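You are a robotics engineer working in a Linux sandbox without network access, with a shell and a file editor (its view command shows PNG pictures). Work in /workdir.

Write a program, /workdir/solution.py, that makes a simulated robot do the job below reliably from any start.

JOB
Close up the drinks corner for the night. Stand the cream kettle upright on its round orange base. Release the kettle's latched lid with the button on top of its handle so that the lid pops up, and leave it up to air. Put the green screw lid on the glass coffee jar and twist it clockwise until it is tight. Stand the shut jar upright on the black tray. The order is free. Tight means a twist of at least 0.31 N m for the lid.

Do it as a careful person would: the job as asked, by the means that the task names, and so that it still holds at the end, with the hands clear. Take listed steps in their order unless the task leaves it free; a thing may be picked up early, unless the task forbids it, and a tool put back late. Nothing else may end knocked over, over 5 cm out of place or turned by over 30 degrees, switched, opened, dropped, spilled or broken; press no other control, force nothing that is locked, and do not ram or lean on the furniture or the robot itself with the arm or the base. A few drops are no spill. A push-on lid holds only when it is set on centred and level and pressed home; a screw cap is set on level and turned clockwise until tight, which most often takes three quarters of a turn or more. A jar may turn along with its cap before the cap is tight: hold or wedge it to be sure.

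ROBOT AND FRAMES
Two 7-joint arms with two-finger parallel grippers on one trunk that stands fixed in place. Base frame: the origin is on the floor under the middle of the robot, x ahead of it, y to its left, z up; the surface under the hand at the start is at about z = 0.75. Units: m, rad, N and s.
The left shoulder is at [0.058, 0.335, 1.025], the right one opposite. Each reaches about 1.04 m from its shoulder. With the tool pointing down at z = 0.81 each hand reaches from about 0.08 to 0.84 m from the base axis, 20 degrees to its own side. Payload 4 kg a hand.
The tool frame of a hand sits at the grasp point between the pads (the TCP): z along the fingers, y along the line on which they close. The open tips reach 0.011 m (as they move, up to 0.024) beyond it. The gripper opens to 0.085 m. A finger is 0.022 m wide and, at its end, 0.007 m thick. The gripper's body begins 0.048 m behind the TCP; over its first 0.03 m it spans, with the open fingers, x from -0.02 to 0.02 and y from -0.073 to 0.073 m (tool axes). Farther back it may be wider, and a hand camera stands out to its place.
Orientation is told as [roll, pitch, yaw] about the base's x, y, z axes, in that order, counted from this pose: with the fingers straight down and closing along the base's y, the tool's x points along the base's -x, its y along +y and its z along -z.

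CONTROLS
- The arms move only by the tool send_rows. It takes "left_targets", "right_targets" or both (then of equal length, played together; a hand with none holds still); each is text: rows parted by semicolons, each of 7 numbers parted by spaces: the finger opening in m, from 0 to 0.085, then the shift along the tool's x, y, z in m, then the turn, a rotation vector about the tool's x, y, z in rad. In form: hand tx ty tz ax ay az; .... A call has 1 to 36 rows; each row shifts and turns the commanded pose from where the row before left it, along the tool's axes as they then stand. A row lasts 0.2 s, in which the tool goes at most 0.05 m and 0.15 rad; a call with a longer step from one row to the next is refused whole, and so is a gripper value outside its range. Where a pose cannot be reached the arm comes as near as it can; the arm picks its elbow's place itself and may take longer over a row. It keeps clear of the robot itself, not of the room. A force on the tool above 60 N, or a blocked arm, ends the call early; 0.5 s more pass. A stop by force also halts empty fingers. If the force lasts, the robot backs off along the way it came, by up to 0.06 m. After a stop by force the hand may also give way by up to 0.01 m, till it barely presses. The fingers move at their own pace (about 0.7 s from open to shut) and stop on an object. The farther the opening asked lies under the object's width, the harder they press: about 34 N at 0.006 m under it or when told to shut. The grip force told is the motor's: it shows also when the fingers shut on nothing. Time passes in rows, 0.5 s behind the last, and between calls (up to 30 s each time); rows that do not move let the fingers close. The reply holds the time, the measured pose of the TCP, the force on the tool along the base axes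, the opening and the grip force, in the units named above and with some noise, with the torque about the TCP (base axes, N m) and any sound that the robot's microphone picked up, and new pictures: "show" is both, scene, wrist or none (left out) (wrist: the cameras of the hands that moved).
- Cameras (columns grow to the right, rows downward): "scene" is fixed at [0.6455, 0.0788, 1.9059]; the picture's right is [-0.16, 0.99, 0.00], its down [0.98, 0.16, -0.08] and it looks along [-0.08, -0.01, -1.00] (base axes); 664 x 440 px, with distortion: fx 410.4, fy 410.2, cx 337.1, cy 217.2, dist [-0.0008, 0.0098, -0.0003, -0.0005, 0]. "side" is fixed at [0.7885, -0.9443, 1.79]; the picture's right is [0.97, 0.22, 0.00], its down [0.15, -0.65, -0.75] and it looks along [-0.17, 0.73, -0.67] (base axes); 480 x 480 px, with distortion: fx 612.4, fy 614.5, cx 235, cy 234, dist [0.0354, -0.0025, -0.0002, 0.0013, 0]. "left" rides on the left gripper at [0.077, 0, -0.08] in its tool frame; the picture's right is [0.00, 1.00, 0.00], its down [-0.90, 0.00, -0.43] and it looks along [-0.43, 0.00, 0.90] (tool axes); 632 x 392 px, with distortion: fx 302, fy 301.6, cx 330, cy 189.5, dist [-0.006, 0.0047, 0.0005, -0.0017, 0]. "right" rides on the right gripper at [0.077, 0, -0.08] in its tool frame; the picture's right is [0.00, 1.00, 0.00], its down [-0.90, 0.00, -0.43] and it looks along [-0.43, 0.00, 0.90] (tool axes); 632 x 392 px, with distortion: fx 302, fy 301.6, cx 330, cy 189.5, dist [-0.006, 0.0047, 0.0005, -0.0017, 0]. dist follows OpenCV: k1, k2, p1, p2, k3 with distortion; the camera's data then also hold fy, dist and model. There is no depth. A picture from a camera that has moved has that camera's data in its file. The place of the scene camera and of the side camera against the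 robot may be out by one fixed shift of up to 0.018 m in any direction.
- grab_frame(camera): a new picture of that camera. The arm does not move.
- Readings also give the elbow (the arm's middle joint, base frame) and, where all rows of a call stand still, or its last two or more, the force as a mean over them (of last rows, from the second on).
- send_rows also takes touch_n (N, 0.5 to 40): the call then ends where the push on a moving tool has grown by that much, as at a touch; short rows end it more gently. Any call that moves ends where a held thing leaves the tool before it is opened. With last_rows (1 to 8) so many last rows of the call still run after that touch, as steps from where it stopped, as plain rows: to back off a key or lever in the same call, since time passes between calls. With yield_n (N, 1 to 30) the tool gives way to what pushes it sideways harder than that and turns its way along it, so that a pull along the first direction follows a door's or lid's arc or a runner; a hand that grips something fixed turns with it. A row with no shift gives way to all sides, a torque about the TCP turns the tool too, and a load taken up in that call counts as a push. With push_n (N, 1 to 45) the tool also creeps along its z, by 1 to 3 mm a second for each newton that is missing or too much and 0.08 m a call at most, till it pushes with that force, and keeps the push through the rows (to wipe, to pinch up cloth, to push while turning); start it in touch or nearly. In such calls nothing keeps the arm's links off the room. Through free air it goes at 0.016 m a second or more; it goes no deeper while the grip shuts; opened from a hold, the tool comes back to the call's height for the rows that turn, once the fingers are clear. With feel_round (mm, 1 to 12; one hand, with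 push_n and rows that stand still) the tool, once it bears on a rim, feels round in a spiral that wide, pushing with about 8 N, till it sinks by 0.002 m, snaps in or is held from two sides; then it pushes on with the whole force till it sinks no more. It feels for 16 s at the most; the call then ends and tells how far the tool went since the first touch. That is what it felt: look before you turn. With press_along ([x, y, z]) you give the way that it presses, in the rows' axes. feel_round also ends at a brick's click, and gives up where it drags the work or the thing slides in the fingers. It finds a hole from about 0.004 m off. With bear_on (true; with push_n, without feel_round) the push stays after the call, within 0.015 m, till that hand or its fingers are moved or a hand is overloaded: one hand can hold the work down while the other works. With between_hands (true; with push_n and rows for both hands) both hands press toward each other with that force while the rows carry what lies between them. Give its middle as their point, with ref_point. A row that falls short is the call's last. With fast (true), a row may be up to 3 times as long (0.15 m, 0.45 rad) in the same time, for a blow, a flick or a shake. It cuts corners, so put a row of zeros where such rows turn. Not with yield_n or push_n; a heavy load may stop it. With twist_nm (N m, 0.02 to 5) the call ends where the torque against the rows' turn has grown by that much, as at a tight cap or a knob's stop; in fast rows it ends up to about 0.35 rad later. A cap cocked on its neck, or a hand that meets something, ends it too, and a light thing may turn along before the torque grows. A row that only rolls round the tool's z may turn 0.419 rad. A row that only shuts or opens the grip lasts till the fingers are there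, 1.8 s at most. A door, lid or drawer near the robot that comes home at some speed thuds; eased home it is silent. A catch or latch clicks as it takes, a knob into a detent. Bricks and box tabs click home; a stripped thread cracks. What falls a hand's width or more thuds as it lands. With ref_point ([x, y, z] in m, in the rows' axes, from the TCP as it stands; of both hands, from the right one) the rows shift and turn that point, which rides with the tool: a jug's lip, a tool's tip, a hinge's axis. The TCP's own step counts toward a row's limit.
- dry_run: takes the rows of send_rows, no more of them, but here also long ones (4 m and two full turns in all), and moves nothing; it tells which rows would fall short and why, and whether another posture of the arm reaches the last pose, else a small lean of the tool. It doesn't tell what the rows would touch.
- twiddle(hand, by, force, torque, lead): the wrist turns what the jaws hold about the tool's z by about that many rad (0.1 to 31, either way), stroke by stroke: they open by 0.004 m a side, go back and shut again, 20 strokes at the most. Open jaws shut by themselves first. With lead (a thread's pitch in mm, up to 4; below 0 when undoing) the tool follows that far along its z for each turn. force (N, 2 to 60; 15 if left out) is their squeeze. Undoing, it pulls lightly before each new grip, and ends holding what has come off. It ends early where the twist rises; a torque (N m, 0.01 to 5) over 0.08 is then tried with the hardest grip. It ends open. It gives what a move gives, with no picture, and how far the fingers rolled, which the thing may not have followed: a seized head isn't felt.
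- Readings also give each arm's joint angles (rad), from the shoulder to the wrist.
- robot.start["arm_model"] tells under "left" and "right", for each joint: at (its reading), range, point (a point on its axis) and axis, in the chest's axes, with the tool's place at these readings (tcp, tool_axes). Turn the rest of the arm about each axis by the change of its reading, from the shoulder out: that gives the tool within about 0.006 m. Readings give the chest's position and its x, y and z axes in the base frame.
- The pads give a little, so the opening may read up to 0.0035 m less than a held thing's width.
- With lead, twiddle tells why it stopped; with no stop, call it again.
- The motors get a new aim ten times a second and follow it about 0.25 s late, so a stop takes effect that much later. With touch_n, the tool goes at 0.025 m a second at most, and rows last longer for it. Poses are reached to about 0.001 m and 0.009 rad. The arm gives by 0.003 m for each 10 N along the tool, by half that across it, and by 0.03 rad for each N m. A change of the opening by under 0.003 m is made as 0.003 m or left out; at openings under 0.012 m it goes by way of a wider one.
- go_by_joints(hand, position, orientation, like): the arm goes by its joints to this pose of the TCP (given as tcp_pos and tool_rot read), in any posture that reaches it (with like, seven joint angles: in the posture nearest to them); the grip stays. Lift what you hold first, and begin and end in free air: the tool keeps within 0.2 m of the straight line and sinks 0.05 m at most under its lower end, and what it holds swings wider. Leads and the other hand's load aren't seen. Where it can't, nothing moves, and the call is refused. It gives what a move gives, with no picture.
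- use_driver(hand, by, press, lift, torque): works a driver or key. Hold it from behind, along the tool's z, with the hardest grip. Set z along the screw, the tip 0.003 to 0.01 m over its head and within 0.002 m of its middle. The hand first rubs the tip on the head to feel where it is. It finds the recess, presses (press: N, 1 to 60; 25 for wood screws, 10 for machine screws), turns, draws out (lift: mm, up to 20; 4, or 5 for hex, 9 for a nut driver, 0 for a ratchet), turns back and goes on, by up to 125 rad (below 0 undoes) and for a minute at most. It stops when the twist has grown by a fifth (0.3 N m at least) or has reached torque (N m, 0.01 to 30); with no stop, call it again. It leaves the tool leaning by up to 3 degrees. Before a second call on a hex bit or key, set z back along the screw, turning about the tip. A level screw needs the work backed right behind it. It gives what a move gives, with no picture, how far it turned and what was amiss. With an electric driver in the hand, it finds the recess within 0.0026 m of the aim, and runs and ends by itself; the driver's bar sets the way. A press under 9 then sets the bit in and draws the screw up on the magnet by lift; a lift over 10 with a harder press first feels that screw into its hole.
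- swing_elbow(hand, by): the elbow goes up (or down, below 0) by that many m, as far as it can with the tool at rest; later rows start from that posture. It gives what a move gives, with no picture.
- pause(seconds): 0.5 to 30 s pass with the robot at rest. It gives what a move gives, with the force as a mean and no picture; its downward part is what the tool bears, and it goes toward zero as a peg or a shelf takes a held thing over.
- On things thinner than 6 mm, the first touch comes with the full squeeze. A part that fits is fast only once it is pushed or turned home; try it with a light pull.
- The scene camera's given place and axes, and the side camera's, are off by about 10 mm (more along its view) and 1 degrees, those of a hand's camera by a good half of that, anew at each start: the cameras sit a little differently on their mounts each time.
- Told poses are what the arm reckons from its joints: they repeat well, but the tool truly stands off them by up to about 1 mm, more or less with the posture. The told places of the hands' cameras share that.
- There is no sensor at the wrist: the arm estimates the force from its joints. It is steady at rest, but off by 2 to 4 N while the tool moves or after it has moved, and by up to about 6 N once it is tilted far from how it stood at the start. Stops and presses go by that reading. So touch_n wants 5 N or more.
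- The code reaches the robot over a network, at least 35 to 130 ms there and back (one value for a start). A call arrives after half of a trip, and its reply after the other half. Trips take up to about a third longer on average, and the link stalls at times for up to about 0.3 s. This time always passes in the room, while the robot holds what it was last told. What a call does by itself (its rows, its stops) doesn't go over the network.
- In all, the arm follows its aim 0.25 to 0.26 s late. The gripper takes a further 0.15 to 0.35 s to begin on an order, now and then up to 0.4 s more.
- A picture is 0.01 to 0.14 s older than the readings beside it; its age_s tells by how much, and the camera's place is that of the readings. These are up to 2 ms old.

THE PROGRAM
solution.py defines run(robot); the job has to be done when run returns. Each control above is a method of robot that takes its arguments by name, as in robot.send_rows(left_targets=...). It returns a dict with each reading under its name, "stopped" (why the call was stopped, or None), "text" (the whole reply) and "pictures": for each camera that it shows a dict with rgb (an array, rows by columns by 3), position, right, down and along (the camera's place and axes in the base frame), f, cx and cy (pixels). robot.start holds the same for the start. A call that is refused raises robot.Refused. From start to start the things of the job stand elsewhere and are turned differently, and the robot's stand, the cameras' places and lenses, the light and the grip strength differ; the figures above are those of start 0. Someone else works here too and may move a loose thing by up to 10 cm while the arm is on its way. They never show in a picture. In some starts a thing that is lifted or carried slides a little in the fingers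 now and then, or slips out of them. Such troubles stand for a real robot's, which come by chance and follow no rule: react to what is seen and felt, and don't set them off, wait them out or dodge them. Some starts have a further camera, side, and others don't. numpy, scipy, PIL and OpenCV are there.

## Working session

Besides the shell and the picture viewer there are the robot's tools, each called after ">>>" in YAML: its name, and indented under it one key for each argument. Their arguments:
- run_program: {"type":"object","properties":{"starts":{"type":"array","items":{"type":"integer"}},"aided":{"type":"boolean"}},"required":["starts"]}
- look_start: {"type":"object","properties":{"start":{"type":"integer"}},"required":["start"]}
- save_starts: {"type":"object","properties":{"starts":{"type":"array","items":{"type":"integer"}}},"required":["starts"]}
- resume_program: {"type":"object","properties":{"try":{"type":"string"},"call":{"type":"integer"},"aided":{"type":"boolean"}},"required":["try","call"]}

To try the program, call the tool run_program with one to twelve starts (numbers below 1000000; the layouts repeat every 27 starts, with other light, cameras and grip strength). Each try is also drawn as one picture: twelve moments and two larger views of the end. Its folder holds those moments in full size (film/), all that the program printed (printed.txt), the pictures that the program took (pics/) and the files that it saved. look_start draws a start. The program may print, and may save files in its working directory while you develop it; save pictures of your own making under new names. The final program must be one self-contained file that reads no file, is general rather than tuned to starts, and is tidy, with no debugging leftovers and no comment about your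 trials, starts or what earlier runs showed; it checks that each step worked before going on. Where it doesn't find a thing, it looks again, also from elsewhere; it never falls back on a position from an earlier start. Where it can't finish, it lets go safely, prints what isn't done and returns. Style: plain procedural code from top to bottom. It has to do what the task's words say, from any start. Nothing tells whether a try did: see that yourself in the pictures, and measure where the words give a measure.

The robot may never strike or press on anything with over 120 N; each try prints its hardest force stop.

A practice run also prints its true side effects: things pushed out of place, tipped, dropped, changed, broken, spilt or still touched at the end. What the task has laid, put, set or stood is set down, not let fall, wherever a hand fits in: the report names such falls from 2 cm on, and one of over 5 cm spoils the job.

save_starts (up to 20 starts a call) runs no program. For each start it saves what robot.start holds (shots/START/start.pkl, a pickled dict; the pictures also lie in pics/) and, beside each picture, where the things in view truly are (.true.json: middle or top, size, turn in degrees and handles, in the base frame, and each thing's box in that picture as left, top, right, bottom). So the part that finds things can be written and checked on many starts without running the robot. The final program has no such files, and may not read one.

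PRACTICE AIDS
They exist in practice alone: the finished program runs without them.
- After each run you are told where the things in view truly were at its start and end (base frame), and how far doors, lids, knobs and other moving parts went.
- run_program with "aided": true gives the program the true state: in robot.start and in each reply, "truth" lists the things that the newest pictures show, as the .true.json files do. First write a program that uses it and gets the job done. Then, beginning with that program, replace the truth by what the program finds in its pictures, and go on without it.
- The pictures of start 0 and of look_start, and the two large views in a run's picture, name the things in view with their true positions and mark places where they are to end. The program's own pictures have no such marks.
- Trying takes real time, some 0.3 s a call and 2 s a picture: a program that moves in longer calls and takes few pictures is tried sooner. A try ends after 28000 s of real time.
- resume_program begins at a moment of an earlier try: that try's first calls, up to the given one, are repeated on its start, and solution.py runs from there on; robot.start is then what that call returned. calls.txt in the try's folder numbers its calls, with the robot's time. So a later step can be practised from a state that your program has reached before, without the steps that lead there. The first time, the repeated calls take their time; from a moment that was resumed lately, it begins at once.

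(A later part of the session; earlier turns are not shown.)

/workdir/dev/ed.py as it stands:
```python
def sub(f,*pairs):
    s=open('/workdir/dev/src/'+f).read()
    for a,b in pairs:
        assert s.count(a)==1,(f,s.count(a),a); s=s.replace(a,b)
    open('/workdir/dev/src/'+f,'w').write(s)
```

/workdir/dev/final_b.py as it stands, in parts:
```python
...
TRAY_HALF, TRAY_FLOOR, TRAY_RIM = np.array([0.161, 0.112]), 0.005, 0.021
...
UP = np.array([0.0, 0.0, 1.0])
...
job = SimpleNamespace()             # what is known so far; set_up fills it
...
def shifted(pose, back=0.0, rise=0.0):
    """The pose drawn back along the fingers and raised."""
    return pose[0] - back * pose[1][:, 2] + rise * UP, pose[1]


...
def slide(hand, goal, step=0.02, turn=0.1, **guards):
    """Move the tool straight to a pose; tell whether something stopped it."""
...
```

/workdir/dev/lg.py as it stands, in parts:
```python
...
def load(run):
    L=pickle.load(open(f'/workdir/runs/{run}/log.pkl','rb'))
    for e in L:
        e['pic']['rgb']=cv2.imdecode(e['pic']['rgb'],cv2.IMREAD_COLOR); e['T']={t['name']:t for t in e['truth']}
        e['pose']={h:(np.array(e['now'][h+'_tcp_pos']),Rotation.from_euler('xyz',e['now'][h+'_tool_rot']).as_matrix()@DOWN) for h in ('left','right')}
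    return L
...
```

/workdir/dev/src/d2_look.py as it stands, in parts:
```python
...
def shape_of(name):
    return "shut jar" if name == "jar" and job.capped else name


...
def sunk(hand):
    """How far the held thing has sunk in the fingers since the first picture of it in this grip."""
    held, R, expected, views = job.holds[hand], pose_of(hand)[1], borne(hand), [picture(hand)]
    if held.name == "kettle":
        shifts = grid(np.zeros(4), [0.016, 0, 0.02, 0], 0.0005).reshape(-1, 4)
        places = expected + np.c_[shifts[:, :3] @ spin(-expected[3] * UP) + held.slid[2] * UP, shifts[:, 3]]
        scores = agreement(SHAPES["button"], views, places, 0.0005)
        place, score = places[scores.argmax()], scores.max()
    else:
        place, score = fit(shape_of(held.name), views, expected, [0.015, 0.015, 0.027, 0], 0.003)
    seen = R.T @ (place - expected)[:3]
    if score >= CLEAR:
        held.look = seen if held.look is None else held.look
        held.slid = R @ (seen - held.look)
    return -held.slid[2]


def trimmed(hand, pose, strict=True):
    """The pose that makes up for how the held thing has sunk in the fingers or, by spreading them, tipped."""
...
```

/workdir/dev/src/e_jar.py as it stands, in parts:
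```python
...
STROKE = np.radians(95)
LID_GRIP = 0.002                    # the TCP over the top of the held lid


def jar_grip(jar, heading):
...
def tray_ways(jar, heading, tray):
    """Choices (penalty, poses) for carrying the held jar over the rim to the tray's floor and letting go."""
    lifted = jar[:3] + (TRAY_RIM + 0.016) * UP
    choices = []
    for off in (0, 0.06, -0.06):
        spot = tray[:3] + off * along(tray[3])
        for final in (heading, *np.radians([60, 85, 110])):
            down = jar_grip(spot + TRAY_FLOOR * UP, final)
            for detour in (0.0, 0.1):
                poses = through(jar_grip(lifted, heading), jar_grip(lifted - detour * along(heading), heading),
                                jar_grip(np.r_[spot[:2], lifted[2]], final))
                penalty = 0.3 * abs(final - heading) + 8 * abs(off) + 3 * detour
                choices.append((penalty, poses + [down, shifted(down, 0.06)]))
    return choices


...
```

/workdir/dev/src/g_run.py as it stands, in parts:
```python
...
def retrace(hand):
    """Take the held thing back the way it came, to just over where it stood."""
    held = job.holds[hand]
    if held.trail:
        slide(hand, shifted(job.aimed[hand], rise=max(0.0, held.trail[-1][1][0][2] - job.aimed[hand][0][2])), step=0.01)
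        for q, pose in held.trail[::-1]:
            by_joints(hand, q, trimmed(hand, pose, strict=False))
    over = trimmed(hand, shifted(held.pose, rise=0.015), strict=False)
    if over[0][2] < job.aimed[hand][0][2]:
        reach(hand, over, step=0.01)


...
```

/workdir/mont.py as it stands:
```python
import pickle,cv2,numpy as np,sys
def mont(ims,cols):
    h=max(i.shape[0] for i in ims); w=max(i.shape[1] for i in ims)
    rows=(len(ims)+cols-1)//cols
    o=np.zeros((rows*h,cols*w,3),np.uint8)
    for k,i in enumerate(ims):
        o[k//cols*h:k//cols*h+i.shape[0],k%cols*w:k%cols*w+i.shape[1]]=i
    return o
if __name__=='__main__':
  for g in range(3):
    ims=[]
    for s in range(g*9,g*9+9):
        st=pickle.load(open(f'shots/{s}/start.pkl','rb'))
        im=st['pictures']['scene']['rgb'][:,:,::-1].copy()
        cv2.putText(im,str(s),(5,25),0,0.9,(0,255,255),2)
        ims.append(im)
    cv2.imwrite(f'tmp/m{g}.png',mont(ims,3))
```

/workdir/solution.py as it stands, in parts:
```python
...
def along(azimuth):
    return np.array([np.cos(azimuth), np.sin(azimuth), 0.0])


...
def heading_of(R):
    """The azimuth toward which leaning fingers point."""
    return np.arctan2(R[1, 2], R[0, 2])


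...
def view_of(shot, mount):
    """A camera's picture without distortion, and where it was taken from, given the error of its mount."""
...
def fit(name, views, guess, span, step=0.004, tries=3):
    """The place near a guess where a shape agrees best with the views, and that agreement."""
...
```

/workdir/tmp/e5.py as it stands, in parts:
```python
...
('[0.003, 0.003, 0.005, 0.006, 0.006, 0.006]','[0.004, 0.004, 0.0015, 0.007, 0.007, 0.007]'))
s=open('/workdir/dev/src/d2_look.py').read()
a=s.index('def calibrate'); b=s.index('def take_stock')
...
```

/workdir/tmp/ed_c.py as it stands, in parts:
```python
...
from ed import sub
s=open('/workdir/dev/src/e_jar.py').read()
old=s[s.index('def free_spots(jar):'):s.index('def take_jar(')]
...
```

```bash
cd /workdir && cat dev/src/d1_match.py
```

```text
# ---------------------------------------------------------------- finding things in pictures

# What marks an edge: weights on the logarithms of red, green and blue, which grow toward the inside,
# and the power of the slope's direction that counts: 2 where it may as well be the other way round.
GREEN, ORANGE, BROWN = (-12, 12, 0, 1), (25, -25, 0, 1), (20, -32, 0, 1)
DARK, LIGHT, ANY = (-5, -5, -5, 1), (5, 5, 5, 1), (20, 10, 40, 2)


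def circles(profile, mark, count=36):
    """The outline of a round body, from radii and heights of its profile in mm: the one seen outermost counts."""
    normals = np.array([along(a) for a in np.arange(count) * 2 * np.pi / count])
    return np.array([radius * normals + height * UP for radius, height in profile]) / 1000, normals, mark


def edges(corners, heights, mark, count):
    """The outline along corners (x, y) in mm that go anticlockwise round a thing."""
    sides = [(np.r_[a, 0.0], np.r_[b, 0.0]) for a, b in zip(corners, corners[1:])]
    points = np.vstack([np.linspace(a, b, 2 * count + 1)[1::2] for a, b in sides])
    normals = np.repeat([unit(np.cross(b - a, UP)) for a, b in sides], count, 0)
    return np.array([points + height * UP for height in heights]) / 1000, normals, mark


SHAPES = {
    "lid": [circles([(25.75, 1), (25.75, 24)], GREEN)],
    "jar": [circles([(31, 4), (31, 62)], DARK), circles([(21, 70)], ANY), circles([(22.5, 107)], LIGHT)],
    "jar aslant": [circles([(29, 3), (31, 55)], DARK), circles([(27, 38), (30, 55), (21, 70)], BROWN),
                   circles([(23, 107)], ANY)],
    "shut jar": [circles([(26, 87), (26, 110)], GREEN)],
    "tray": [edges([(161, 112), (-161, 112), (-161, -112), (161, -112), (161, 112)], (0, 20), DARK, 10)],
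    "base": [circles([(69, 2), (69, 14)], ORANGE, 48), circles([(19, 16), (19, 25)], DARK, 16)],
    "button": [edges([(68, -6.5), (80, -6.5), (80, 6.5), (68, 6.5)], [height], mark, 8)
               for height, mark in ((149.5, LIGHT), (146.5, DARK))],
    "rim": [circles([(52.3, 144)], ANY, 48), circles([(45, 145)], ANY, 48)]}
SHAPES["kettle"] = SHAPES["rim"] + [
    edges([(56, -12), (95, -10)], [144], ANY, 12), edges([(95, 10), (56, 12)], [144], ANY, 12),
    edges([(-52, 15), (-71, 9), (-71, -9), (-52, -15)], [144], ANY, 6),
    edges([(66.5, -6), (66.5, 6)], [148], ANY, 4), edges([(-28, -7), (28, -7)], [148], ANY, 8)]
ROUGH = {"jar": "jar aslant", "kettle": "rim"}      # what to go by in a wide search
SCALE = np.array([1, 1, 1, 10])                     # of search steps in x, y, z and azimuth


def view_of(shot, mount):
    """A camera's picture without distortion, and where it was taken from, given the error of its mount."""
    focal, centre = np.array([shot["f"], shot.get("fy", shot["f"])]), np.array([shot["cx"], shot["cy"]])
    matrix = np.array([[focal[0], 0, centre[0]], [0, focal[1], centre[1]], [0, 0, 1]])
    rgb = cv2.undistort(np.float32(shot["rgb"]), matrix, np.array(shot.get("dist", np.zeros(5)), float))
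    axes = np.array([shot["right"], shot["down"], shot["along"]])
    return SimpleNamespace(colours=np.log(cv2.GaussianBlur(rgb, (0, 0), 0.8) + 8), focal=focal, centre=centre,
                           position=shot["position"] + mount[:3] @ axes, axes=spin(mount[3:]) @ axes, slopes={})


def pixels(view, points):
    local = (points - view.position) @ view.axes.T
    return np.float32(local[..., :2] / local[..., 2:].clip(0.01) * view.focal + view.centre)


def sample(image, spots):
    return cv2.remap(image, spots, None, cv2.INTER_LINEAR, borderValue=(np.nan,) * 3)


def slopes(image, mark):
    """For each pixel, the direction of the edge's mark, as a vector that is up to 1 long on a clear edge."""
    level = image @ np.float32(mark[:3])
    slope = (cv2.Sobel(level, -1, 1, 0) + 1j * cv2.Sobel(level, -1, 0, 1)) / 8
    slope = (slope / np.sqrt(1 + np.abs(slope) ** 2)) ** mark[3]
    return np.dstack([slope.real, slope.imag])


def agreement(shape, views, places, step):
    """For each place, up to 1: how well the shape's outlines lie along edges in the views, give or take a step."""
    if len(places) > 4000:
        return np.concatenate([agreement(shape, views, half, step) for half in np.array_split(places, 2)])
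    total, seen, turns = 0.0, 0.0, spin(-places[:, 3:] * UP)
    for view in views:
        pixel = np.median(np.linalg.norm(places[:, :3] + 0.07 * UP - view.position, axis=1)) / view.focal[0]
        blur = round(max(0.7, 0.4 * step / pixel), 1)
        for layers, normals, mark in shape:
            if (mark, blur) not in view.slopes:
                view.slopes[mark, blur] = cv2.GaussianBlur(slopes(view.colours, mark), (0, 0), blur)
            points, normals = places[:, None, None, :3] + layers @ turns[:, None], normals @ turns
            rays = points - view.position
            outermost = ((rays * normals[:, None]).sum(3) / np.abs(rays[..., 2]).clip(0.001)).argmax(1)
            points = np.take_along_axis(points, outermost[:, None, :, None], 1)[:, 0]
            spots = pixels(view, points)
            inward = (pixels(view, points + 0.001 * np.cross(UP, normals)) - spots) @ [-1j, 1]
            found = sample(view.slopes[mark, blur], spots) @ [1, 1j]
            fits = (found * np.exp(-1j * mark[3] * np.angle(inward))).real
            total, seen = total + np.nansum(fits, 1), seen + np.isfinite(fits).sum(1)
    return total / np.maximum(seen, 0.8 * sum(len(part[1]) for part in shape))


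def grid(middle, span, step):
    """Places round a middle, as far as the span in x, y, z and azimuth."""
    steps = [size * np.arange(-int(half / size), int(half / size) + 1) for half, size in zip(span, step * SCALE)]
    return middle + np.stack(np.meshgrid(*steps), -1)


def fit(name, views, guess, span, step=0.004, tries=3):
    """The place near a guess where a shape agrees best with the views, and that agreement."""
    places = grid(guess, span, step).reshape(-1, 4)
    scores = agreement(SHAPES[name], views, places, step)
    found = []
    for _ in range(tries):
        place, fine = places[scores.argmax()], step
        scores[np.abs((places - place) / SCALE).max(1) < 2.5 * step] = -1
        while fine > 0.0003:
            fine /= 2
            near = grid(place, np.sign(span) * 2.1 * fine * SCALE, fine).reshape(-1, 4)
            rated = agreement(SHAPES[name], views, near, fine)
            place = near[rated.argmax()]
        found.append((place, rated.max()))
    return max(found, key=lambda candidate: candidate[1])


def search(name, views, guess, span, depth=0.0):
    """Fit a thing that stands within a span of a guess and seems up to a depth higher or lower, turned any way."""
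    if name == "tray":
        return fit(name, views, guess, [span, span, 0, np.pi / 2], 0.012)
    rough, _ = fit(ROUGH.get(name, name), views, guess, [span, span, 0, 0])
    return fit(name, views, rough, [0.005 + depth / 4, 0.005 + depth / 4, depth, np.pi * (name == "kettle")])


def candidates(name, views):
    """Places all over the table where a thing may stand, the likeliest first."""
    step = 0.012 if name == "tray" else 0.005
    places = grid(np.r_[0.65, 0.05, TABLE, 0], [0.42, 0.5, 0, np.pi / 2 * (name == "tray")], step)
    total, count = np.zeros(places.shape[:-1]), 1
    for view in views:
        spots = pixels(view, places[..., :3] + 0.05 * UP)
        in_sight = ((spots > 20) & (spots < [view.colours.shape[1] - 20, FINGERS_ROW])).all(-1)
        scores = np.zeros(in_sight.shape)
        if in_sight.any():
            scores[in_sight] = agreement(SHAPES[ROUGH.get(name, name)], [view], places[in_sight], step)
        total, count = total + maximum_filter(scores, (3, 3, 1, 1)), count + in_sight
    scores, places, found = (total / count).ravel(), places.reshape(-1, 4), []
    for _ in range(4):
        found.append(places[scores.argmax()])
        scores[np.linalg.norm((places - found[-1])[:, :2], axis=1) < 0.05] = -1
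    return found


def mount_error(views, lids):
    """How the camera sits on its mount, from where it saw the lid from several sides; and the misfit in pixels."""
    spots = np.array([pixels(view, lid[:3] + 0.02 * UP) for view, lid in zip(views, lids)])

    def misses(unknown):
        local = np.array([view.axes @ (np.r_[unknown[6:], TABLE + 0.02] - view.position) for view in views])
        local = (local - unknown[:3]) @ spin(unknown[3:6]).T
        return np.r_[np.ravel(local[:, :2] / local[:, 2:] * views[0].focal + views[0].centre - spots) / 0.5,
                     unknown[:6] / [0.004, 0.004, 0.0015, 0.007, 0.007, 0.007]]

    best = least_squares(misses, np.r_[np.zeros(6), lids[0][:2]], x_scale=0.001)
    return best.x[:6], 0.5 * np.abs(best.fun[:-6]).max()
```

```bash
cd /workdir && python3 - <<'E'
import cv2,glob,json,sys,numpy as np
sys.path.insert(0,'.')
from mont import mont
rows=[]
for d in ['044_start1080','044_start1097','050_start1098','052_start2041','054_start3000']:
    fs=sorted(glob.glob(f'runs/{d}/pics/*_right.png'))[1:]
    ps=[json.load(open(f[:-3]+'json'))['position'] for f in fs]
    print(d)
    for f,p in zip(fs,ps): print('  ',f.split('/')[-1][:3],p)
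E
```

```text
044_start1080
   144 [0.3947, 0.1513, 0.9041]
   147 [0.3949, 0.1507, 0.9406]
   149 [0.395, 0.1508, 0.9411]
   151 [0.3951, 0.1506, 0.9407]
   153 [0.4088, 0.1029, 0.9401]
   158 [0.4216, 0.0567, 0.9423]
   160 [0.4089, 0.1021, 0.9406]
   162 [0.3952, 0.1501, 0.9414]
   164 [0.3952, 0.1501, 0.9413]
   166 [0.3946, 0.1503, 0.9412]
   202 [0.3948, 0.1356, 0.9038]
   204 [0.3952, 0.1356, 0.9406]
   206 [0.3955, 0.1361, 0.9395]
   208 [0.3957, 0.1362, 0.9401]
   210 [0.4087, 0.0919, 0.94]
   212 [0.4234, 0.0461, 0.9399]
   214 [0.437, 0.0015, 0.9392]
   216 [0.4511, -0.0429, 0.9392]
   218 [0.4647, -0.0875, 0.9397]
   220 [0.4791, -0.1322, 0.9393]
   222 [0.4932, -0.1771, 0.9403]
   224 [0.493, -0.1773, 0.9099]
044_start1097
   148 [0.3169, 0.1245, 0.9042]
   150 [0.3176, 0.1243, 0.9406]
   152 [0.3175, 0.1237, 0.9411]
   154 [0.3176, 0.1236, 0.9408]
   156 [0.323, 0.0761, 0.9413]
   158 [0.3294, 0.0281, 0.941]
   163 [0.3358, -0.0199, 0.941]
   208 [0.3195, 0.03, 0.903]
   210 [0.3192, 0.0301, 0.94]
   212 [0.3193, 0.0304, 0.9401]
   214 [0.3265, -0.0164, 0.9393]
   216 [0.3345, -0.0644, 0.9406]
   218 [0.3424, -0.1124, 0.9396]
   220 [0.3508, -0.1595, 0.9403]
   222 [0.3586, -0.2071, 0.9401]
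   224 [0.3659, -0.2542, 0.9407]
   226 [0.3743, -0.302, 0.9407]
   228 [0.3817, -0.35, 0.9402]
   231 [0.3828, -0.3503, 0.9083]
050_start1098
   138 [0.3597, 0.1889, 0.9045]
   140 [0.3596, 0.1888, 0.9413]
   142 [0.3591, 0.1895, 0.9404]
   144 [0.3593, 0.1895, 0.9407]
   146 [0.3693, 0.1416, 0.9408]
   151 [0.3798, 0.0987, 0.9431]
   153 [0.3707, 0.1397, 0.9441]
   155 [0.3605, 0.1878, 0.9439]
   157 [0.3598, 0.1878, 0.9439]
   159 [0.3601, 0.188, 0.9439]
   232 [0.3951, 0.2009, 0.904]
   234 [0.3952, 0.2004, 0.9408]
   236 [0.3949, 0.2008, 0.9409]
   238 [0.3951, 0.2005, 0.9408]
   240 [0.4011, 0.1526, 0.941]
   242 [0.406, 0.1047, 0.9403]
   244 [0.4111, 0.0569, 0.9395]
   246 [0.4158, 0.0099, 0.9399]
   248 [0.4214, -0.038, 0.9394]
   250 [0.426, -0.086, 0.9402]
   252 [0.4318, -0.1338, 0.9402]
   254 [0.4365, -0.1817, 0.9397]
   257 [0.4373, -0.1818, 0.9089]
052_start2041
   166 [0.3431, 0.1718, 0.904]
   168 [0.3427, 0.1717, 0.9409]
   170 [0.3436, 0.1714, 0.9403]
   172 [0.3437, 0.1713, 0.9403]
   174 [0.369, 0.1308, 0.9412]
   179 [0.3925, 0.0916, 0.94]
   181 [0.3686, 0.1312, 0.9738]
   183 [0.343, 0.1711, 0.9741]
   185 [0.3434, 0.1711, 0.9739]
   187 [0.3436, 0.1716, 0.9729]
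   230 [0.3408, 0.1828, 0.9034]
   233 [0.3413, 0.1824, 0.9401]
   235 [0.3409, 0.1823, 0.9406]
   237 [0.3409, 0.1823, 0.9402]
   239 [0.3652, 0.1407, 0.9402]
   241 [0.3905, 0.0993, 0.9399]
   243 [0.4159, 0.0581, 0.939]
   245 [0.441, 0.0164, 0.9397]
   247 [0.4659, -0.0241, 0.9391]
   249 [0.491, -0.066, 0.9389]
   251 [0.5162, -0.1073, 0.9391]
   253 [0.5408, -0.1482, 0.9393]
   255 [0.566, -0.1885, 0.9394]
   257 [0.5662, -0.1887, 0.9082]
054_start3000
   141 [0.3831, -0.005, 0.9038]
   143 [0.3827, -0.0048, 0.9405]
   145 [0.3828, -0.0036, 0.9401]
   147 [0.4029, -0.0458, 0.9404]
   149 [0.4227, -0.0873, 0.9396]
   151 [0.4431, -0.1288, 0.94]
   155 [0.4629, -0.1717, 0.9406]
   157 [0.4432, -0.1281, 0.9403]
   160 [0.4226, -0.0869, 0.9404]
   162 [0.4031, -0.0458, 0.9719]
   164 [0.3825, -0.004, 0.9712]
   166 [0.3826, -0.004, 0.9717]
   212 [0.3797, 0.0016, 0.9033]
   214 [0.3796, 0.0012, 0.9401]
   216 [0.379, 0.0012, 0.9403]
   218 [0.4065, -0.0394, 0.9402]
   220 [0.4336, -0.0805, 0.9406]
   222 [0.4608, -0.1214, 0.9611]
   224 [0.4882, -0.1627, 0.9603]
   226 [0.4882, -0.1617, 0.9282]
```

```bash
cd /workdir && python3 - <<'E'
import cv2,glob,json,sys,numpy as np
sys.path.insert(0,'.')
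from mont import mont
L=[('044_start1080',158),('044_start1080',166),('044_start1097',163),('050_start1098',151),('050_start1098',159),('052_start2041',179),('052_start2041',187),('054_start3000',220),('054_start3000',224)]
ims=[]
for d,n in L:
    im=cv2.imread(f'runs/{d}/pics/{n:03d}_right.png'); cv2.putText(im,f'{d} {n}',(5,25),0,0.8,(0,255,255),2); ims.append(cv2.resize(im,None,fx=0.75,fy=0.75))
cv2.imwrite('tmp/slips.png',mont(ims,3))
E
grep -v "^$" runs/044_start1080/printed.txt | cut -c1-400 | head -20
```

```text
sv6 cal7/1.3 MOVED tray [-6,-22] 1 t92 feel6 turned269 F27/26 The lid is screwed on with 0.67 N m.
Setback: the right arm did not get where it was sent.
  at t256 pic31 ['jar_to_tray', 'carry', 'by_joints'] stopped (right hand): the held thing left the tool; the commanded pose is now the measured one
retrace low31 z-9 slid kettle [0,2,-11] (2.5/0.51) low14 (5.4/0.11) z11 Done: screwing the lid tight on the jar.
Done: standing the shut jar on the tray.
Done: standing the kettle on its base.
Done: popping the kettle's lid.
```

View /workdir/tmp/slips.png

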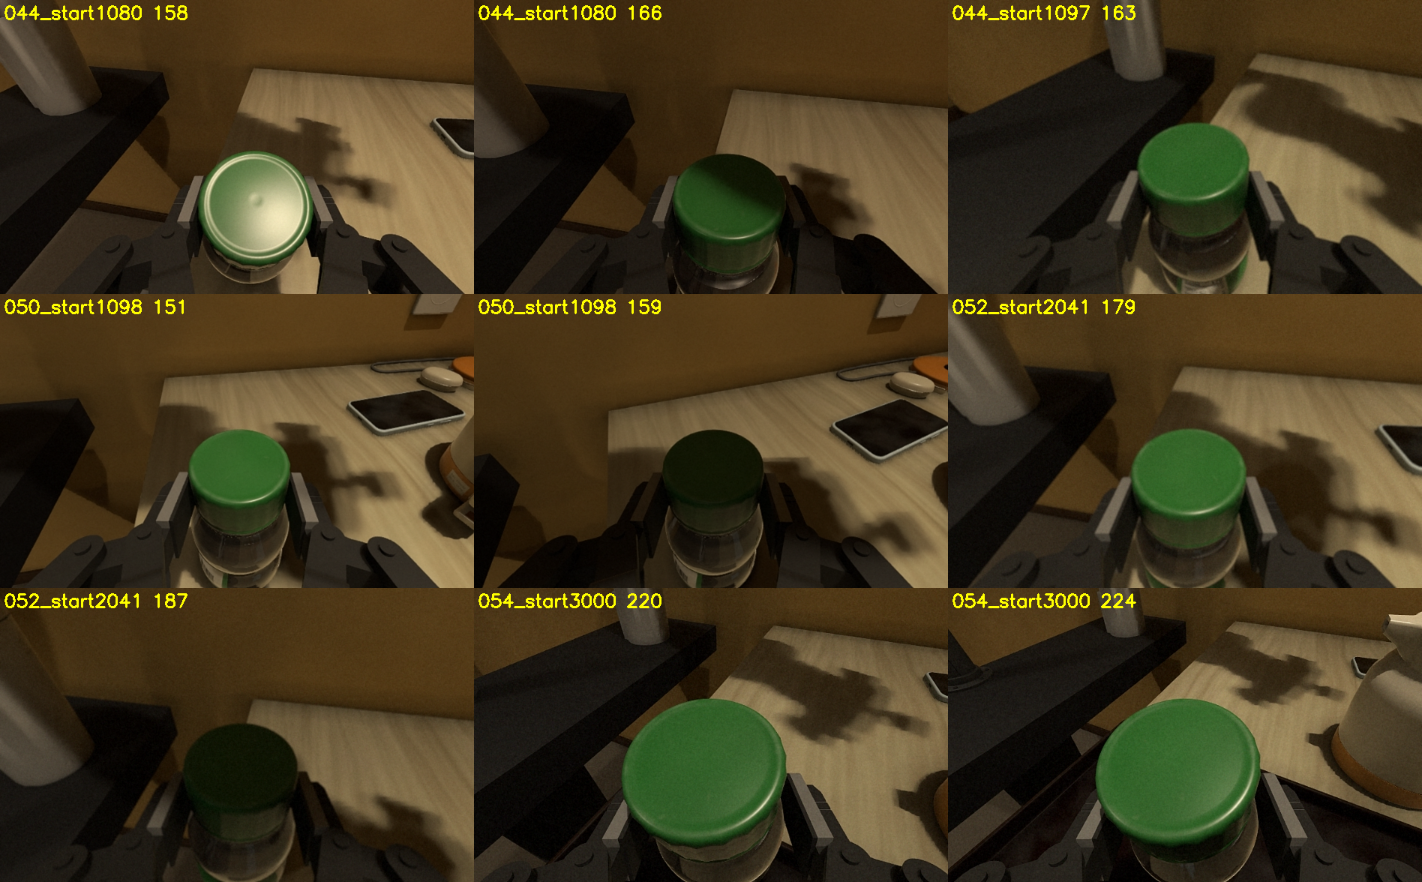

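```bash
cd /workdir && cat > dev/tsunk.py <<'E'
import cv2,glob,json,sys,numpy as np
sys.path.insert(0,'.')
import solution as S
def shot(f):
    j=json.load(open(f[:-3]+'json')); j['rgb']=cv2.imread(f)[:,:,::-1]
    for k in('position','right','down','along'): j[k]=np.array(j[k])
    return j
def tool(j):
    a=np.arctan2(0.43,0.9)
    x=-np.cos(a)*j['down']-np.sin(a)*j['along']; z=-np.sin(a)*j['down']+np.cos(a)*j['along']
    R=np.c_[x,j['right'],z]; return j['position']-R@S.CAMERA,R
for d in sys.argv[1:]:
    print(d)
    for f in sorted(glob.glob(f'runs/{d}/pics/*_right.png'))[1:]:
        j=shot(f); p,R=tool(j)
        if p[2]>0.95: continue
        e=np.r_[p+0.006*R[:,2]-0.055*S.UP,0]
        out=''
        for c,sp in ((0,0.027),(-0.012,0.027)):
            v=[S.view_of(j,np.zeros(6))]
            pl,sc=S.fit('shut jar',v,e+[0,0,c,0],[0.015,0.015,sp,0],0.003)
            dd=(pl-e)[:3]; h=S.heading_of(R)
            out+=f'   fwd {1000*dd@S.along(h):5.0f} side {1000*dd@S.along(h+np.pi/2):4.0f} z {1000*dd[2]:4.0f} sc {sc:.2f}'
        print('  ',f.split('/')[-1][:3],out)
E
python3 dev/tsunk.py 044_start1080 044_start1097 050_start1098 052_start2041 054_start3000 | awk 'NF<3 || ($7<-5 || $9<0.6)'
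```

```text
044_start1080
   144    fwd     6 side   -3 z   -8 sc 0.69   fwd     6 side   -3 z   -8 sc 0.69
   147    fwd     6 side   -3 z   -8 sc 0.66   fwd     6 side   -3 z   -8 sc 0.66
   149    fwd     6 side   -3 z   -8 sc 0.67   fwd     6 side   -3 z   -8 sc 0.67
   151    fwd     6 side   -3 z   -8 sc 0.68   fwd     6 side   -3 z   -8 sc 0.68
   153    fwd     6 side   -3 z   -7 sc 0.76   fwd     6 side   -3 z   -7 sc 0.76
   158    fwd    -1 side   -4 z  -28 sc 0.32   fwd     4 side   -4 z  -45 sc 0.55
   160    fwd   -15 side   -2 z  -28 sc 0.33   fwd     1 side   -3 z  -43 sc 0.68
   162    fwd   -15 side   -2 z  -30 sc 0.30   fwd    -7 side   -1 z  -36 sc 0.35
   164    fwd   -15 side   -1 z  -29 sc 0.30   fwd    -7 side   -2 z  -38 sc 0.37
   166    fwd   -16 side   -0 z  -27 sc 0.29   fwd    -7 side   -2 z  -38 sc 0.38
   202    fwd     7 side   -3 z   -8 sc 0.75   fwd     7 side   -3 z   -8 sc 0.75
   204    fwd     7 side   -3 z   -8 sc 0.73   fwd     7 side   -3 z   -8 sc 0.73
   206    fwd     7 side   -3 z   -8 sc 0.72   fwd     7 side   -3 z   -8 sc 0.72
   208    fwd     7 side   -3 z   -8 sc 0.71   fwd     7 side   -3 z   -8 sc 0.71
   210    fwd     7 side   -3 z   -7 sc 0.77   fwd     7 side   -3 z   -7 sc 0.77
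   212    fwd     7 side   -3 z   -7 sc 0.80   fwd     7 side   -3 z   -7 sc 0.80
   214    fwd     7 side   -3 z   -7 sc 0.79   fwd     7 side   -3 z   -7 sc 0.79
   216    fwd     7 side   -3 z   -7 sc 0.78   fwd     7 side   -3 z   -7 sc 0.78
   218    fwd     7 side   -3 z   -7 sc 0.76   fwd     7 side   -3 z   -7 sc 0.76
   220    fwd     6 side   -3 z   -8 sc 0.74   fwd     6 side   -3 z   -8 sc 0.74
   222    fwd     6 side   -3 z   -8 sc 0.78   fwd     6 side   -3 z   -8 sc 0.78
   224    fwd     6 side   -3 z   -8 sc 0.79   fwd     6 side   -3 z   -8 sc 0.79
044_start1097
   163    fwd    11 side    1 z  -31 sc 0.62   fwd    11 side    1 z  -31 sc 0.62
050_start1098
   138    fwd     1 side    4 z   -5 sc 0.58   fwd     1 side    4 z   -5 sc 0.58
   140    fwd     1 side    4 z   -5 sc 0.56   fwd     1 side    4 z   -5 sc 0.56
   142    fwd     1 side    4 z   -5 sc 0.55   fwd     1 side    4 z   -5 sc 0.55
   144    fwd     1 side    4 z   -5 sc 0.55   fwd     1 side    4 z   -5 sc 0.55
   146    fwd     0 side    4 z   -6 sc 0.76   fwd     0 side    4 z   -6 sc 0.76
   151    fwd     0 side    3 z  -31 sc 0.25   fwd    16 side    4 z  -44 sc 0.71
   153    fwd    16 side    4 z  -21 sc 0.27   fwd    16 side    4 z  -45 sc 0.65
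   155    fwd    14 side    5 z  -18 sc 0.26   fwd    14 side    3 z  -44 sc 0.34
   157    fwd    14 side    5 z  -18 sc 0.26   fwd    14 side    4 z  -44 sc 0.34
   159    fwd    15 side    5 z  -18 sc 0.26   fwd    14 side    5 z  -43 sc 0.30
   232    fwd     0 side    4 z   -4 sc 0.55   fwd     0 side    4 z   -4 sc 0.55
   234    fwd     0 side    4 z   -4 sc 0.58   fwd     0 side    4 z   -4 sc 0.58
   236    fwd     0 side    4 z   -4 sc 0.57   fwd     0 side    4 z   -4 sc 0.57
   238    fwd     0 side    4 z   -4 sc 0.57   fwd     0 side    4 z   -4 sc 0.57
052_start2041
   179    fwd     2 side    4 z  -32 sc 0.41   fwd     6 side    3 z  -35 sc 0.69
   181    fwd     0 side    5 z  -31 sc 0.37   fwd     6 side    3 z  -37 sc 0.72
   183    fwd     3 side    1 z  -32 sc 0.30   fwd     7 side    4 z  -37 sc 0.56
   185    fwd    -2 side    0 z  -28 sc 0.26   fwd     7 side    3 z  -37 sc 0.56
   187    fwd     3 side    2 z  -33 sc 0.29   fwd     7 side    4 z  -37 sc 0.56
   233    fwd    -5 side    4 z    1 sc 0.59   fwd    -5 side    4 z    1 sc 0.59
   235    fwd    -5 side    4 z    1 sc 0.58   fwd    -5 side    4 z    1 sc 0.58
   237    fwd    -5 side    4 z    1 sc 0.58   fwd    -5 side    4 z    1 sc 0.58
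054_start3000
   155    fwd   -22 side    2 z  -27 sc 0.32   fwd   -22 side    2 z  -27 sc 0.32
   157    fwd   -21 side    2 z  -27 sc 0.32   fwd   -21 side    2 z  -27 sc 0.32
   160    fwd   -22 side    2 z  -26 sc 0.34   fwd   -19 side    2 z  -29 sc 0.29
   162    fwd   -21 side    2 z  -26 sc 0.36   fwd   -20 side    2 z  -28 sc 0.32
   164    fwd   -22 side    2 z  -26 sc 0.38   fwd   -20 side    2 z  -28 sc 0.33
   166    fwd   -22 side    2 z  -26 sc 0.37   fwd   -20 side    2 z  -28 sc 0.34
   220    fwd    -5 side    5 z  -12 sc 0.56   fwd    -5 side    5 z  -12 sc 0.56
   222    fwd    -5 side    5 z  -12 sc 0.58   fwd    -5 side    5 z  -12 sc 0.58
   224    fwd    -5 side    5 z  -12 sc 0.60   fwd    -5 side    5 z  -12 sc 0.60
   226    fwd    -4 side    5 z  -12 sc 0.56   fwd    -4 side    5 z  -12 sc 0.56
```

```bash
cd /workdir && cat dev/ed.py && cat dev/mk.sh && python3 - <<'E'
import sys; sys.path.insert(0,'dev')
from ed import sub
sub('dev/src/d2_look.py',
 ("""        place, score = fit(shape_of(held.name), views, expected, [0.015, 0.015, 0.027, 0], 0.003)
""","""        place, score = fit(shape_of(held.name), views, expected - [0, 0, 0.012, 0], [0.015, 0.015, 0.031, 0], 0.003)
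"""))
sub('dev/src/e_jar.py',
 ("""LID_GRIP = 0.002                    # the TCP over the top of the held lid
""","""LID_GRIP = 0.002                    # the TCP over the top of the held lid
JAR_LIFT = TRAY_RIM + 0.016         # the foot of the carried jar over the table
"""),
 ("lifted = jar[:3] + (TRAY_RIM + 0.016) * UP","lifted = jar[:3] + JAR_LIFT * UP"))
sub('dev/src/g_run.py',
 ("""        slide(hand, shifted(job.aimed[hand], rise=max(0.0, held.trail[-1][1][0][2] - job.aimed[hand][0][2])), step=0.01)
""","""        if held.name == "jar":      # unless the picture tells otherwise, it has slid right down, behind the tray's rim
            held.slid = -JAR_LIFT * UP
        high = trimmed(hand, held.trail[-1][1], strict=False)[0][2]
        slide(hand, shifted(job.aimed[hand], rise=max(0.0, high - job.aimed[hand][0][2])), step=0.01)
"""))
E
sed -n 1,304p dev/src/f_kettle.py
```

```text
def sub(f,*pairs):
    s=open('/workdir/dev/src/'+f).read()
    for a,b in pairs:
        assert s.count(a)==1,(f,s.count(a),a); s=s.replace(a,b)
    open('/workdir/dev/src/'+f,'w').write(s)
#!/bin/bash
# usage: mk.sh [extra files in dev/src]
cd /workdir/dev/src; cat [a-g]*_*.py "$@" > /workdir/solution.py
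# ---------------------------------------------------------------- the kettle

# The fingers take the handle's upright bar from the side, one through the loop. The hand is rolled so that
# the inner finger bears high on the bar and the outer one low: that lever keeps the full kettle level.
HANDLE_TILT, HANDLE_ROLL = 68, np.radians(36)
HANDLE_WIDTH = (BAR_THICK + PAD_WIDTH * np.sin(HANDLE_ROLL)) / np.cos(HANDLE_ROLL)
HANDLE_LEVER = PAD_WIDTH + HANDLE_WIDTH * np.tan(HANDLE_ROLL)      # the fingers' spread for each radian of roll
CARRY = TABLE + BASE_HEIGHT + PLUG_HEIGHT + 0.015
PULL_LIMIT = 0.04                   # how far the base may be drawn toward the robot


def on_tips(spot, R):
    """The pose in which the lowest corner of the shut fingers is at a spot."""
    return spot - R @ [-PAD_WIDTH / 2, 0, 0.0245], R


def handle_grip(kettle, side):
    R = aim(kettle[3] + side * np.pi / 2, HANDLE_TILT) @ spin(side * HANDLE_ROLL * UP)
    return shifted((kettle[:3] + BAR * along(kettle[3]) + 0.079 * UP, R), back=0.006)


def handle_approach(kettle, side):
    grip_pose = handle_grip(kettle, side)
    return [shifted(grip_pose, 0.07, 0.09), shifted(grip_pose, 0.07, 0.045), shifted(grip_pose, 0.07), grip_pose]


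def kettle_conditions(side):
    p, R = handle_grip(np.zeros(4), side)
    load = SimpleNamespace(weight=KETTLE_WEIGHT, radius=KETTLE_RADIUS, middle=R.T @ (0.06 * UP - p))
    return dict(opening=HANDLE_WIDTH, load=load, past=["kettle"])


def carry_poses(kettle, goal, side):
    """Lift, turn on the spot, go in a bow that keeps the handle from the things beside it, and lower."""
    begin = wrap(kettle[3] + side * np.pi / 2) - side * np.pi / 2
    places = [np.r_[kettle[:2], CARRY, a] for a in np.linspace(begin, goal[3], int(abs(goal[3] - begin) / 0.2) + 2)]
    way = goal[:2] - kettle[:2]
    bow = np.array([0.3 * way[0], min(way[1], 0.1)])
    for t in np.linspace(0, 1, int(np.linalg.norm(way) / 0.045) + 2)[1:]:
        places.append(np.r_[kettle[:2] + 2 * t * (1 - t) * bow + t * t * way, CARRY, goal[3]])
    return [handle_grip(place, side) for place in places + [goal]]


def seat_choices(base, side, most):
    """The least pull on the base that lets the shoulder bear the kettle there, and the places it then has."""
    for pull in np.arange(0, most + 0.001, 0.01):
        spot = base[:3] - pull * along(bearing("left", base)) + BASE_HEIGHT * UP
        headings = bearing("left", base) + np.radians(np.arange(-20, 21, 8) + (40 if side < 0 else -4))
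        goals = [np.r_[spot, heading - side * np.pi / 2] for heading in headings]
        rated = [(found[0][0], i) for i, goal in enumerate(goals)
                 if (found := routes("left", [handle_grip(goal, side)], **kettle_conditions(side)))]
        if rated:
            return pull, [goals[i] for _, i in sorted(rated)]
    return None, []


def carry_plan(kettle, seats):
    """The easiest (strain, side, pull, goal) for carrying the kettle from a place; None if there is none."""
    plans = []
    for side, (pull, goals) in seats.items():
        if goals and routes("left", handle_approach(kettle, side), **kettle_conditions(side)):
            for goal in goals[:3]:
                poses = handle_approach(kettle, side) + carry_poses(kettle, goal, side)
                if found := routes("left", poses, **kettle_conditions(side)):
                    plans.append((found[0][0] + 60 * pull, side, pull, goal))
                    break
    return min(plans, key=lambda plan: plan[0], default=None)


def turn_kettle(kettle, seats):
    """Pinch the handle from behind and slide the kettle round on the table to where it can be lifted."""
    def pinch(place, tilt, roll):
        spot = place[:3] + BAR * along(place[3]) + (0.122 - 0.0005 * tilt) * UP
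        return spot, aim(place[3] + np.pi, tilt) @ spin(roll * UP)

    moves = [(pull, np.radians(a)) for pull in (0, 0.06, 0.12, 0.18, -0.06, -0.12) for a in range(-180, 181, 20)]
    for pull, angle in sorted(moves, key=lambda move: max(10 * move[0], -25 * move[0]) + abs(move[1]))[1:]:
        goal = kettle + np.r_[-pull * along(bearing("left", kettle) if pull > 0 else 0.0), angle]
        plan = carry_plan(goal, seats)
        if not plan or plan[0] - 60 * plan[2] > 1.5:
            continue
        places = np.linspace(kettle, goal, int(max(abs(pull) / 0.03, abs(angle) / 0.15)) + 2)
        choices = [(0.01 * abs(tilt - 30), [shifted(pinch(kettle, tilt, roll), 0.07, rise) for rise in (0.04, 0)]
                    + [pinch(place, tilt, roll) for place in places])
                   for tilt, roll in ((45, 0), (25, 0), (0, 0), (0, np.pi), (-20, np.pi))]
        if poses := easiest("left", choices, opening=0.05, past=["kettle"]):
            break
    else:
        raise Setback("the kettle stands where it can't be taken")
    grip("left", 0.05)
    approach("left", poses, opening=0.05, past=["kettle"])
    confirm("kettle")
    reach("left", poses[1])
    reach("left", poses[2], step=0.01, touch_n=15)
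    if grip("left", 0.0) < 0.012:
        raise Setback("the fingers missed the handle")
    for pose in poses[3:]:
        reach("left", pose, step=0.008, turn=0.04)
    job.places["kettle"] = goal
    grip("left", 0.05)
    withdraw("left")


def pull_base(base, pull):
    """Draw the base a little toward the shoulder by its centre plug."""
    toward = -pull * along(bearing("left", base))

    def pinch(place, R):
        return place[:3] + (BASE_HEIGHT + 0.0015) * UP - R @ [-PAD_WIDTH / 2, 0, 0.0232], R

    choices = []
    for tilt in (38, 45, 55):
        for off in (0.0, -0.25, 0.25, -0.5, 0.5):
            p, R = pinch(base, aim(bearing("left", base) + off, tilt))
            poses = [(p + rise * UP, R) for rise in (0.16, 0.11, 0.06, 0.0)] + [(p + toward, R)]
            choices.append((0.5 * abs(off) + 0.02 * abs(tilt - 45), poses))
    poses = easiest("left", choices, opening=0.055)
    if poses is None:
        raise Setback("the base lies out of reach")
    grip("left", 0.055)
    go_on("left", approach("left", poses, opening=0.055)[1:3], poses[1:3])
    confirm("base")
    p, R = poses[3]
    reach("left", (p + 0.015 * UP, R))
    slide("left", (p, R), step=0.004, touch_n=8)
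    if grip("left", 0.0) > 0.01:
        reach("left", (job.aimed["left"][0] + toward, R), step=0.004)
        job.places["base"] = base + np.r_[toward, 0]
    grip("left", 0.055)
    reach("left", shifted(job.aimed["left"], rise=0.17))


def cord_on(base):
    """The innermost point of a grey cord that the picture from above shows on the base; None if that is bare."""
    points, colours = rings(base[:3] + (BASE_HEIGHT + 0.003) * UP, np.arange(0.028, KETTLE_RADIUS, 0.002))
    colours = colours - np.median(colours, (0, 1))
    covered = (colours[..., 0] < -0.2) & (colours @ [1, 0, -1] < -0.4)
    if covered.sum() < 15:
        return None
    return points[covered][:5].mean(0)


def sweep_base(base, cord):
    """Push the cord outward off the base with the shut fingertips, held as steep as the arm's reach allows."""
    outward = unit((cord - base[:3]) * [1, 1, 0])
    top = base[:3] + BASE_HEIGHT * UP
    begin, end = top + (apart(cord, base) - 0.013) * outward, top + (BASE_RADIUS + 0.012) * outward
    choices = []
    for tilt in (10, 18, 26, 34, 42):
        for off in (0.0, -0.5, 0.5):
            R = aim(bearing("left", base) + off, tilt)
            poses = [on_tips(spot, R) for spot in (begin + 0.14 * UP, begin + 0.07 * UP, begin, end)]
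            choices.append((0.04 * tilt + 0.3 * abs(off), poses))
    poses = easiest("left", choices, opening=0.0)
    if poses is None:
        raise Setback("the cord on the base is out of reach")
    grip("left", 0.0)
    go_on("left", approach("left", poses, opening=0.0)[1:2], poses[1:2])
    confirm("base")
    reach("left", shifted(poses[2], rise=0.007))
    lower("left", 0.018, lag=0.0015)
    rise = pose_of("left")[0][2] - poses[2][0][2] + 0.0015
    reach("left", shifted(poses[2], rise=rise))
    slide("left", shifted(poses[3], rise=rise), step=0.004, touch_n=15)
    reach("left", shifted(job.aimed["left"], rise=0.17))


def take_kettle(kettle, side, onward):
    """Close the left hand on the handle and lift the kettle to the first of the onward poses."""
    poses = handle_approach(kettle, side)
    grip("left", OPEN)
    way = approach("left", poses + onward, **kettle_conditions(side))
    confirm("kettle")
    go_on("left", way[1:3], poses[1:3])
    grip("left", HANDLE_WIDTH + 0.009)
    reach("left", shifted(poses[3], 0.045), step=0.01)
    slide("left", poses[3], step=0.005, touch_n=12)
    if apart(pose_of("left")[0], poses[3][0]) > 0.007:
        raise Setback("the fingers did not get round the handle")
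    grip("left", HANDLE_WIDTH - 0.0025)
    hold("left", "kettle")
    sunk("left")
    idle = job.now["left_wrist_force"][2]
    reach("left", onward[0], step=0.005)
    if idle - job.now["left_wrist_force"][2] < KETTLE_WEIGHT / 3:
        raise Setback("the kettle did not come up with the hand")


def seat_kettle(seat):
    """Lower the kettle onto the base; where it lands on top of the plug, seek the spot where it sinks over it."""
    turn = spin(heading_of(seat[1]) * UP)
    offsets = grid(np.zeros(4), [0.011, 0.011, 0, 0], 0.005).reshape(-1, 4)[:, :3]
    offsets = sorted(offsets - [0.002, 0, 0], key=lambda offset: np.hypot(offset[0] + 0.004, 1.5 * offset[1]))
    for offset, tolerance in zip(offsets[:8] + offsets[:19], [0.0045] * 8 + [0.0065] * 19):
        seated = trimmed("left", (seat[0] + turn @ offset, seat[1]))
        above = shifted(seated, rise=PLUG_HEIGHT + 0.009)
        reach("left", above, step=0.005)
        lower("left", 0.036)
        check_grip("left", strict=False)
        height = pose_of("left")[0][2] - seated[0][2]
        if -0.008 < height < tolerance:
            return
        reach("left", above, step=0.005)
        if height < 0:
            break
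    raise Setback("the kettle did not sink onto its base")


def unhook():
    """Let the kettle's whole weight down, open the fingers and draw them out of the handle as they went in."""
    lower("left", 0.012, lag=0.005)
    p, R = shifted(pose_of("left"), rise=-np.clip(sunk("left"), 0, 0.02))
    first, job.holds["left"] = job.holds["left"].pose[1], None
    grip("left", max(job.now["left_grip_width"], HANDLE_WIDTH - 0.001) + 0.009)
    slide("left", (p, spin((heading_of(R) - heading_of(first)) * UP) @ first), step=0.005, turn=0.04)
    withdraw("left")


def find_kettle():
    """Locate the kettle; its rim's size, against that first seen, tells if it is on the table, base or plug."""
    kettle = locate("kettle")
    level = fit("kettle", [job.view], np.r_[kettle[:2], TABLE + 0.012, kettle[3]], [0.016, 0.016, 0.028, 0])[0][2]
    job.table_level = job.table_level or level
    rise = (level - job.table_level) * (apart(kettle, job.places["base"]) < BASE_RADIUS)
    kettle[2] = TABLE + BASE_HEIGHT * (rise > 0.009) + PLUG_HEIGHT * (rise > 0.0245)
    job.places["kettle"], _ = fit("kettle", [job.view], kettle, [0.008, 0.008, 0, 0])
    return job.places["kettle"]


def is_seated(kettle):
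    return np.isclose(kettle[2], TABLE + BASE_HEIGHT) and apart(kettle, job.places["base"]) < 0.025


def kettle_to_base():
    for turn in range(7):
        kettle = find_kettle()
        if is_seated(kettle):
            return
        base = job.places["base"] if kettle[2] > TABLE else locate("base")
        if turn < 3 and apart(kettle, base) > BASE_RADIUS + KETTLE_RADIUS and (cord := cord_on(base)) is not None:
            sweep_base(base, cord)
            continue
        job.base_home = base if job.base_home is None else job.base_home
        job.arms["left"].room = max(job.arms["left"].room, base[1] + BASE_RADIUS + 0.005)
        seats = {side: seat_choices(base, side, PULL_LIMIT - apart(base, job.base_home)) for side in (1, -1)}
        plan = carry_plan(kettle, seats)
        if plan is None:
            turn_kettle(kettle, seats)
        elif plan[2] > 0:
            pull_base(base, min(plan[2] + 0.005, PULL_LIMIT - apart(base, job.base_home)))
        else:
            break
    else:
        raise Setback("the arm can't carry the kettle as far as its base")
    _, side, _, goal = plan
    poses = carry_poses(kettle, goal, side)
    take_kettle(kettle, side, poses)
    carry("left", poses[:-1], poses[-1:], **kettle_conditions(side))
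    seat_kettle(poses[-1])
    job.places["kettle"] = goal
    unhook()
    if not is_seated(find_kettle()):
        raise Setback("the kettle stands askew on its base")


def lid_is_up(kettle):
    """Whether the picture from above shows a dark inner wall and bluish water within the kettle's rim."""
    for place in grid(kettle, [0.0125, 0.0125, 0, 0], 0.002).reshape(-1, 4):
        water, wall, rim = rings(place[:3] + 0.144 * UP, (0.03, 0.041, 0.0485))[1]
        if np.median((rim - wall)[:, 0]) + np.median((water - rim) @ [-1, 0, 1]) > 0.4:
            return True
    return False


def press_button(kettle):
    """Press the button from beside the handle, clear of the lid's swing, and back off."""
    button, choices = kettle[:3] + BUTTON * along(kettle[3]) + BUTTON_HEIGHT * UP, []
    for side in (1, -1):
        for off in (0.0, 0.35):
            for tilt in (35, 45, 55, 65):
                pose = on_tips(button, aim(kettle[3] + side * (np.pi / 2 + off), tilt))
                poses = [shifted(pose, 0.05, 0.04), shifted(pose, rise=0.015), pose]
                choices.append((0.02 * abs(tilt - 45) + off, poses))
    poses = easiest("left", choices, opening=0.0, past=["kettle"])
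    if poses is None:
        raise Setback("the lid's button is out of reach")
    grip("left", 0.0)
    approach("left", poses, opening=0.0, past=["kettle"])
    confirm("kettle")
    reach("left", shifted(poses[2], rise=0.008), step=0.015)
    slide("left", shifted(poses[2], rise=-0.01), step=0.002, touch_n=8)
    away = poses[2][0] + 0.03 * UP + 0.02 * along(kettle[3]), poses[2][1]
    slide("left", away, step=0.01)
    slide("left", shifted(away, 0.1, 0.03))


def pop_lid():
    if not lid_is_up(kettle := locate("kettle")):
        press_button(kettle)
    job.popped = True
    if not lid_is_up(locate("kettle")):
        raise Setback("the kettle's lid stayed down")

Traceback (most recent call last):
  File "<stdin>", line 3, in <module>
  File "/workdir/dev/ed.py", line 2, in sub
    s=open('/workdir/dev/src/'+f).read()
      ~~~~^^^^^^^^^^^^^^^^^^^^^^^
FileNotFoundError: [Errno 2] No such file or directory: '/workdir/dev/src/dev/src/d2_look.py'
```

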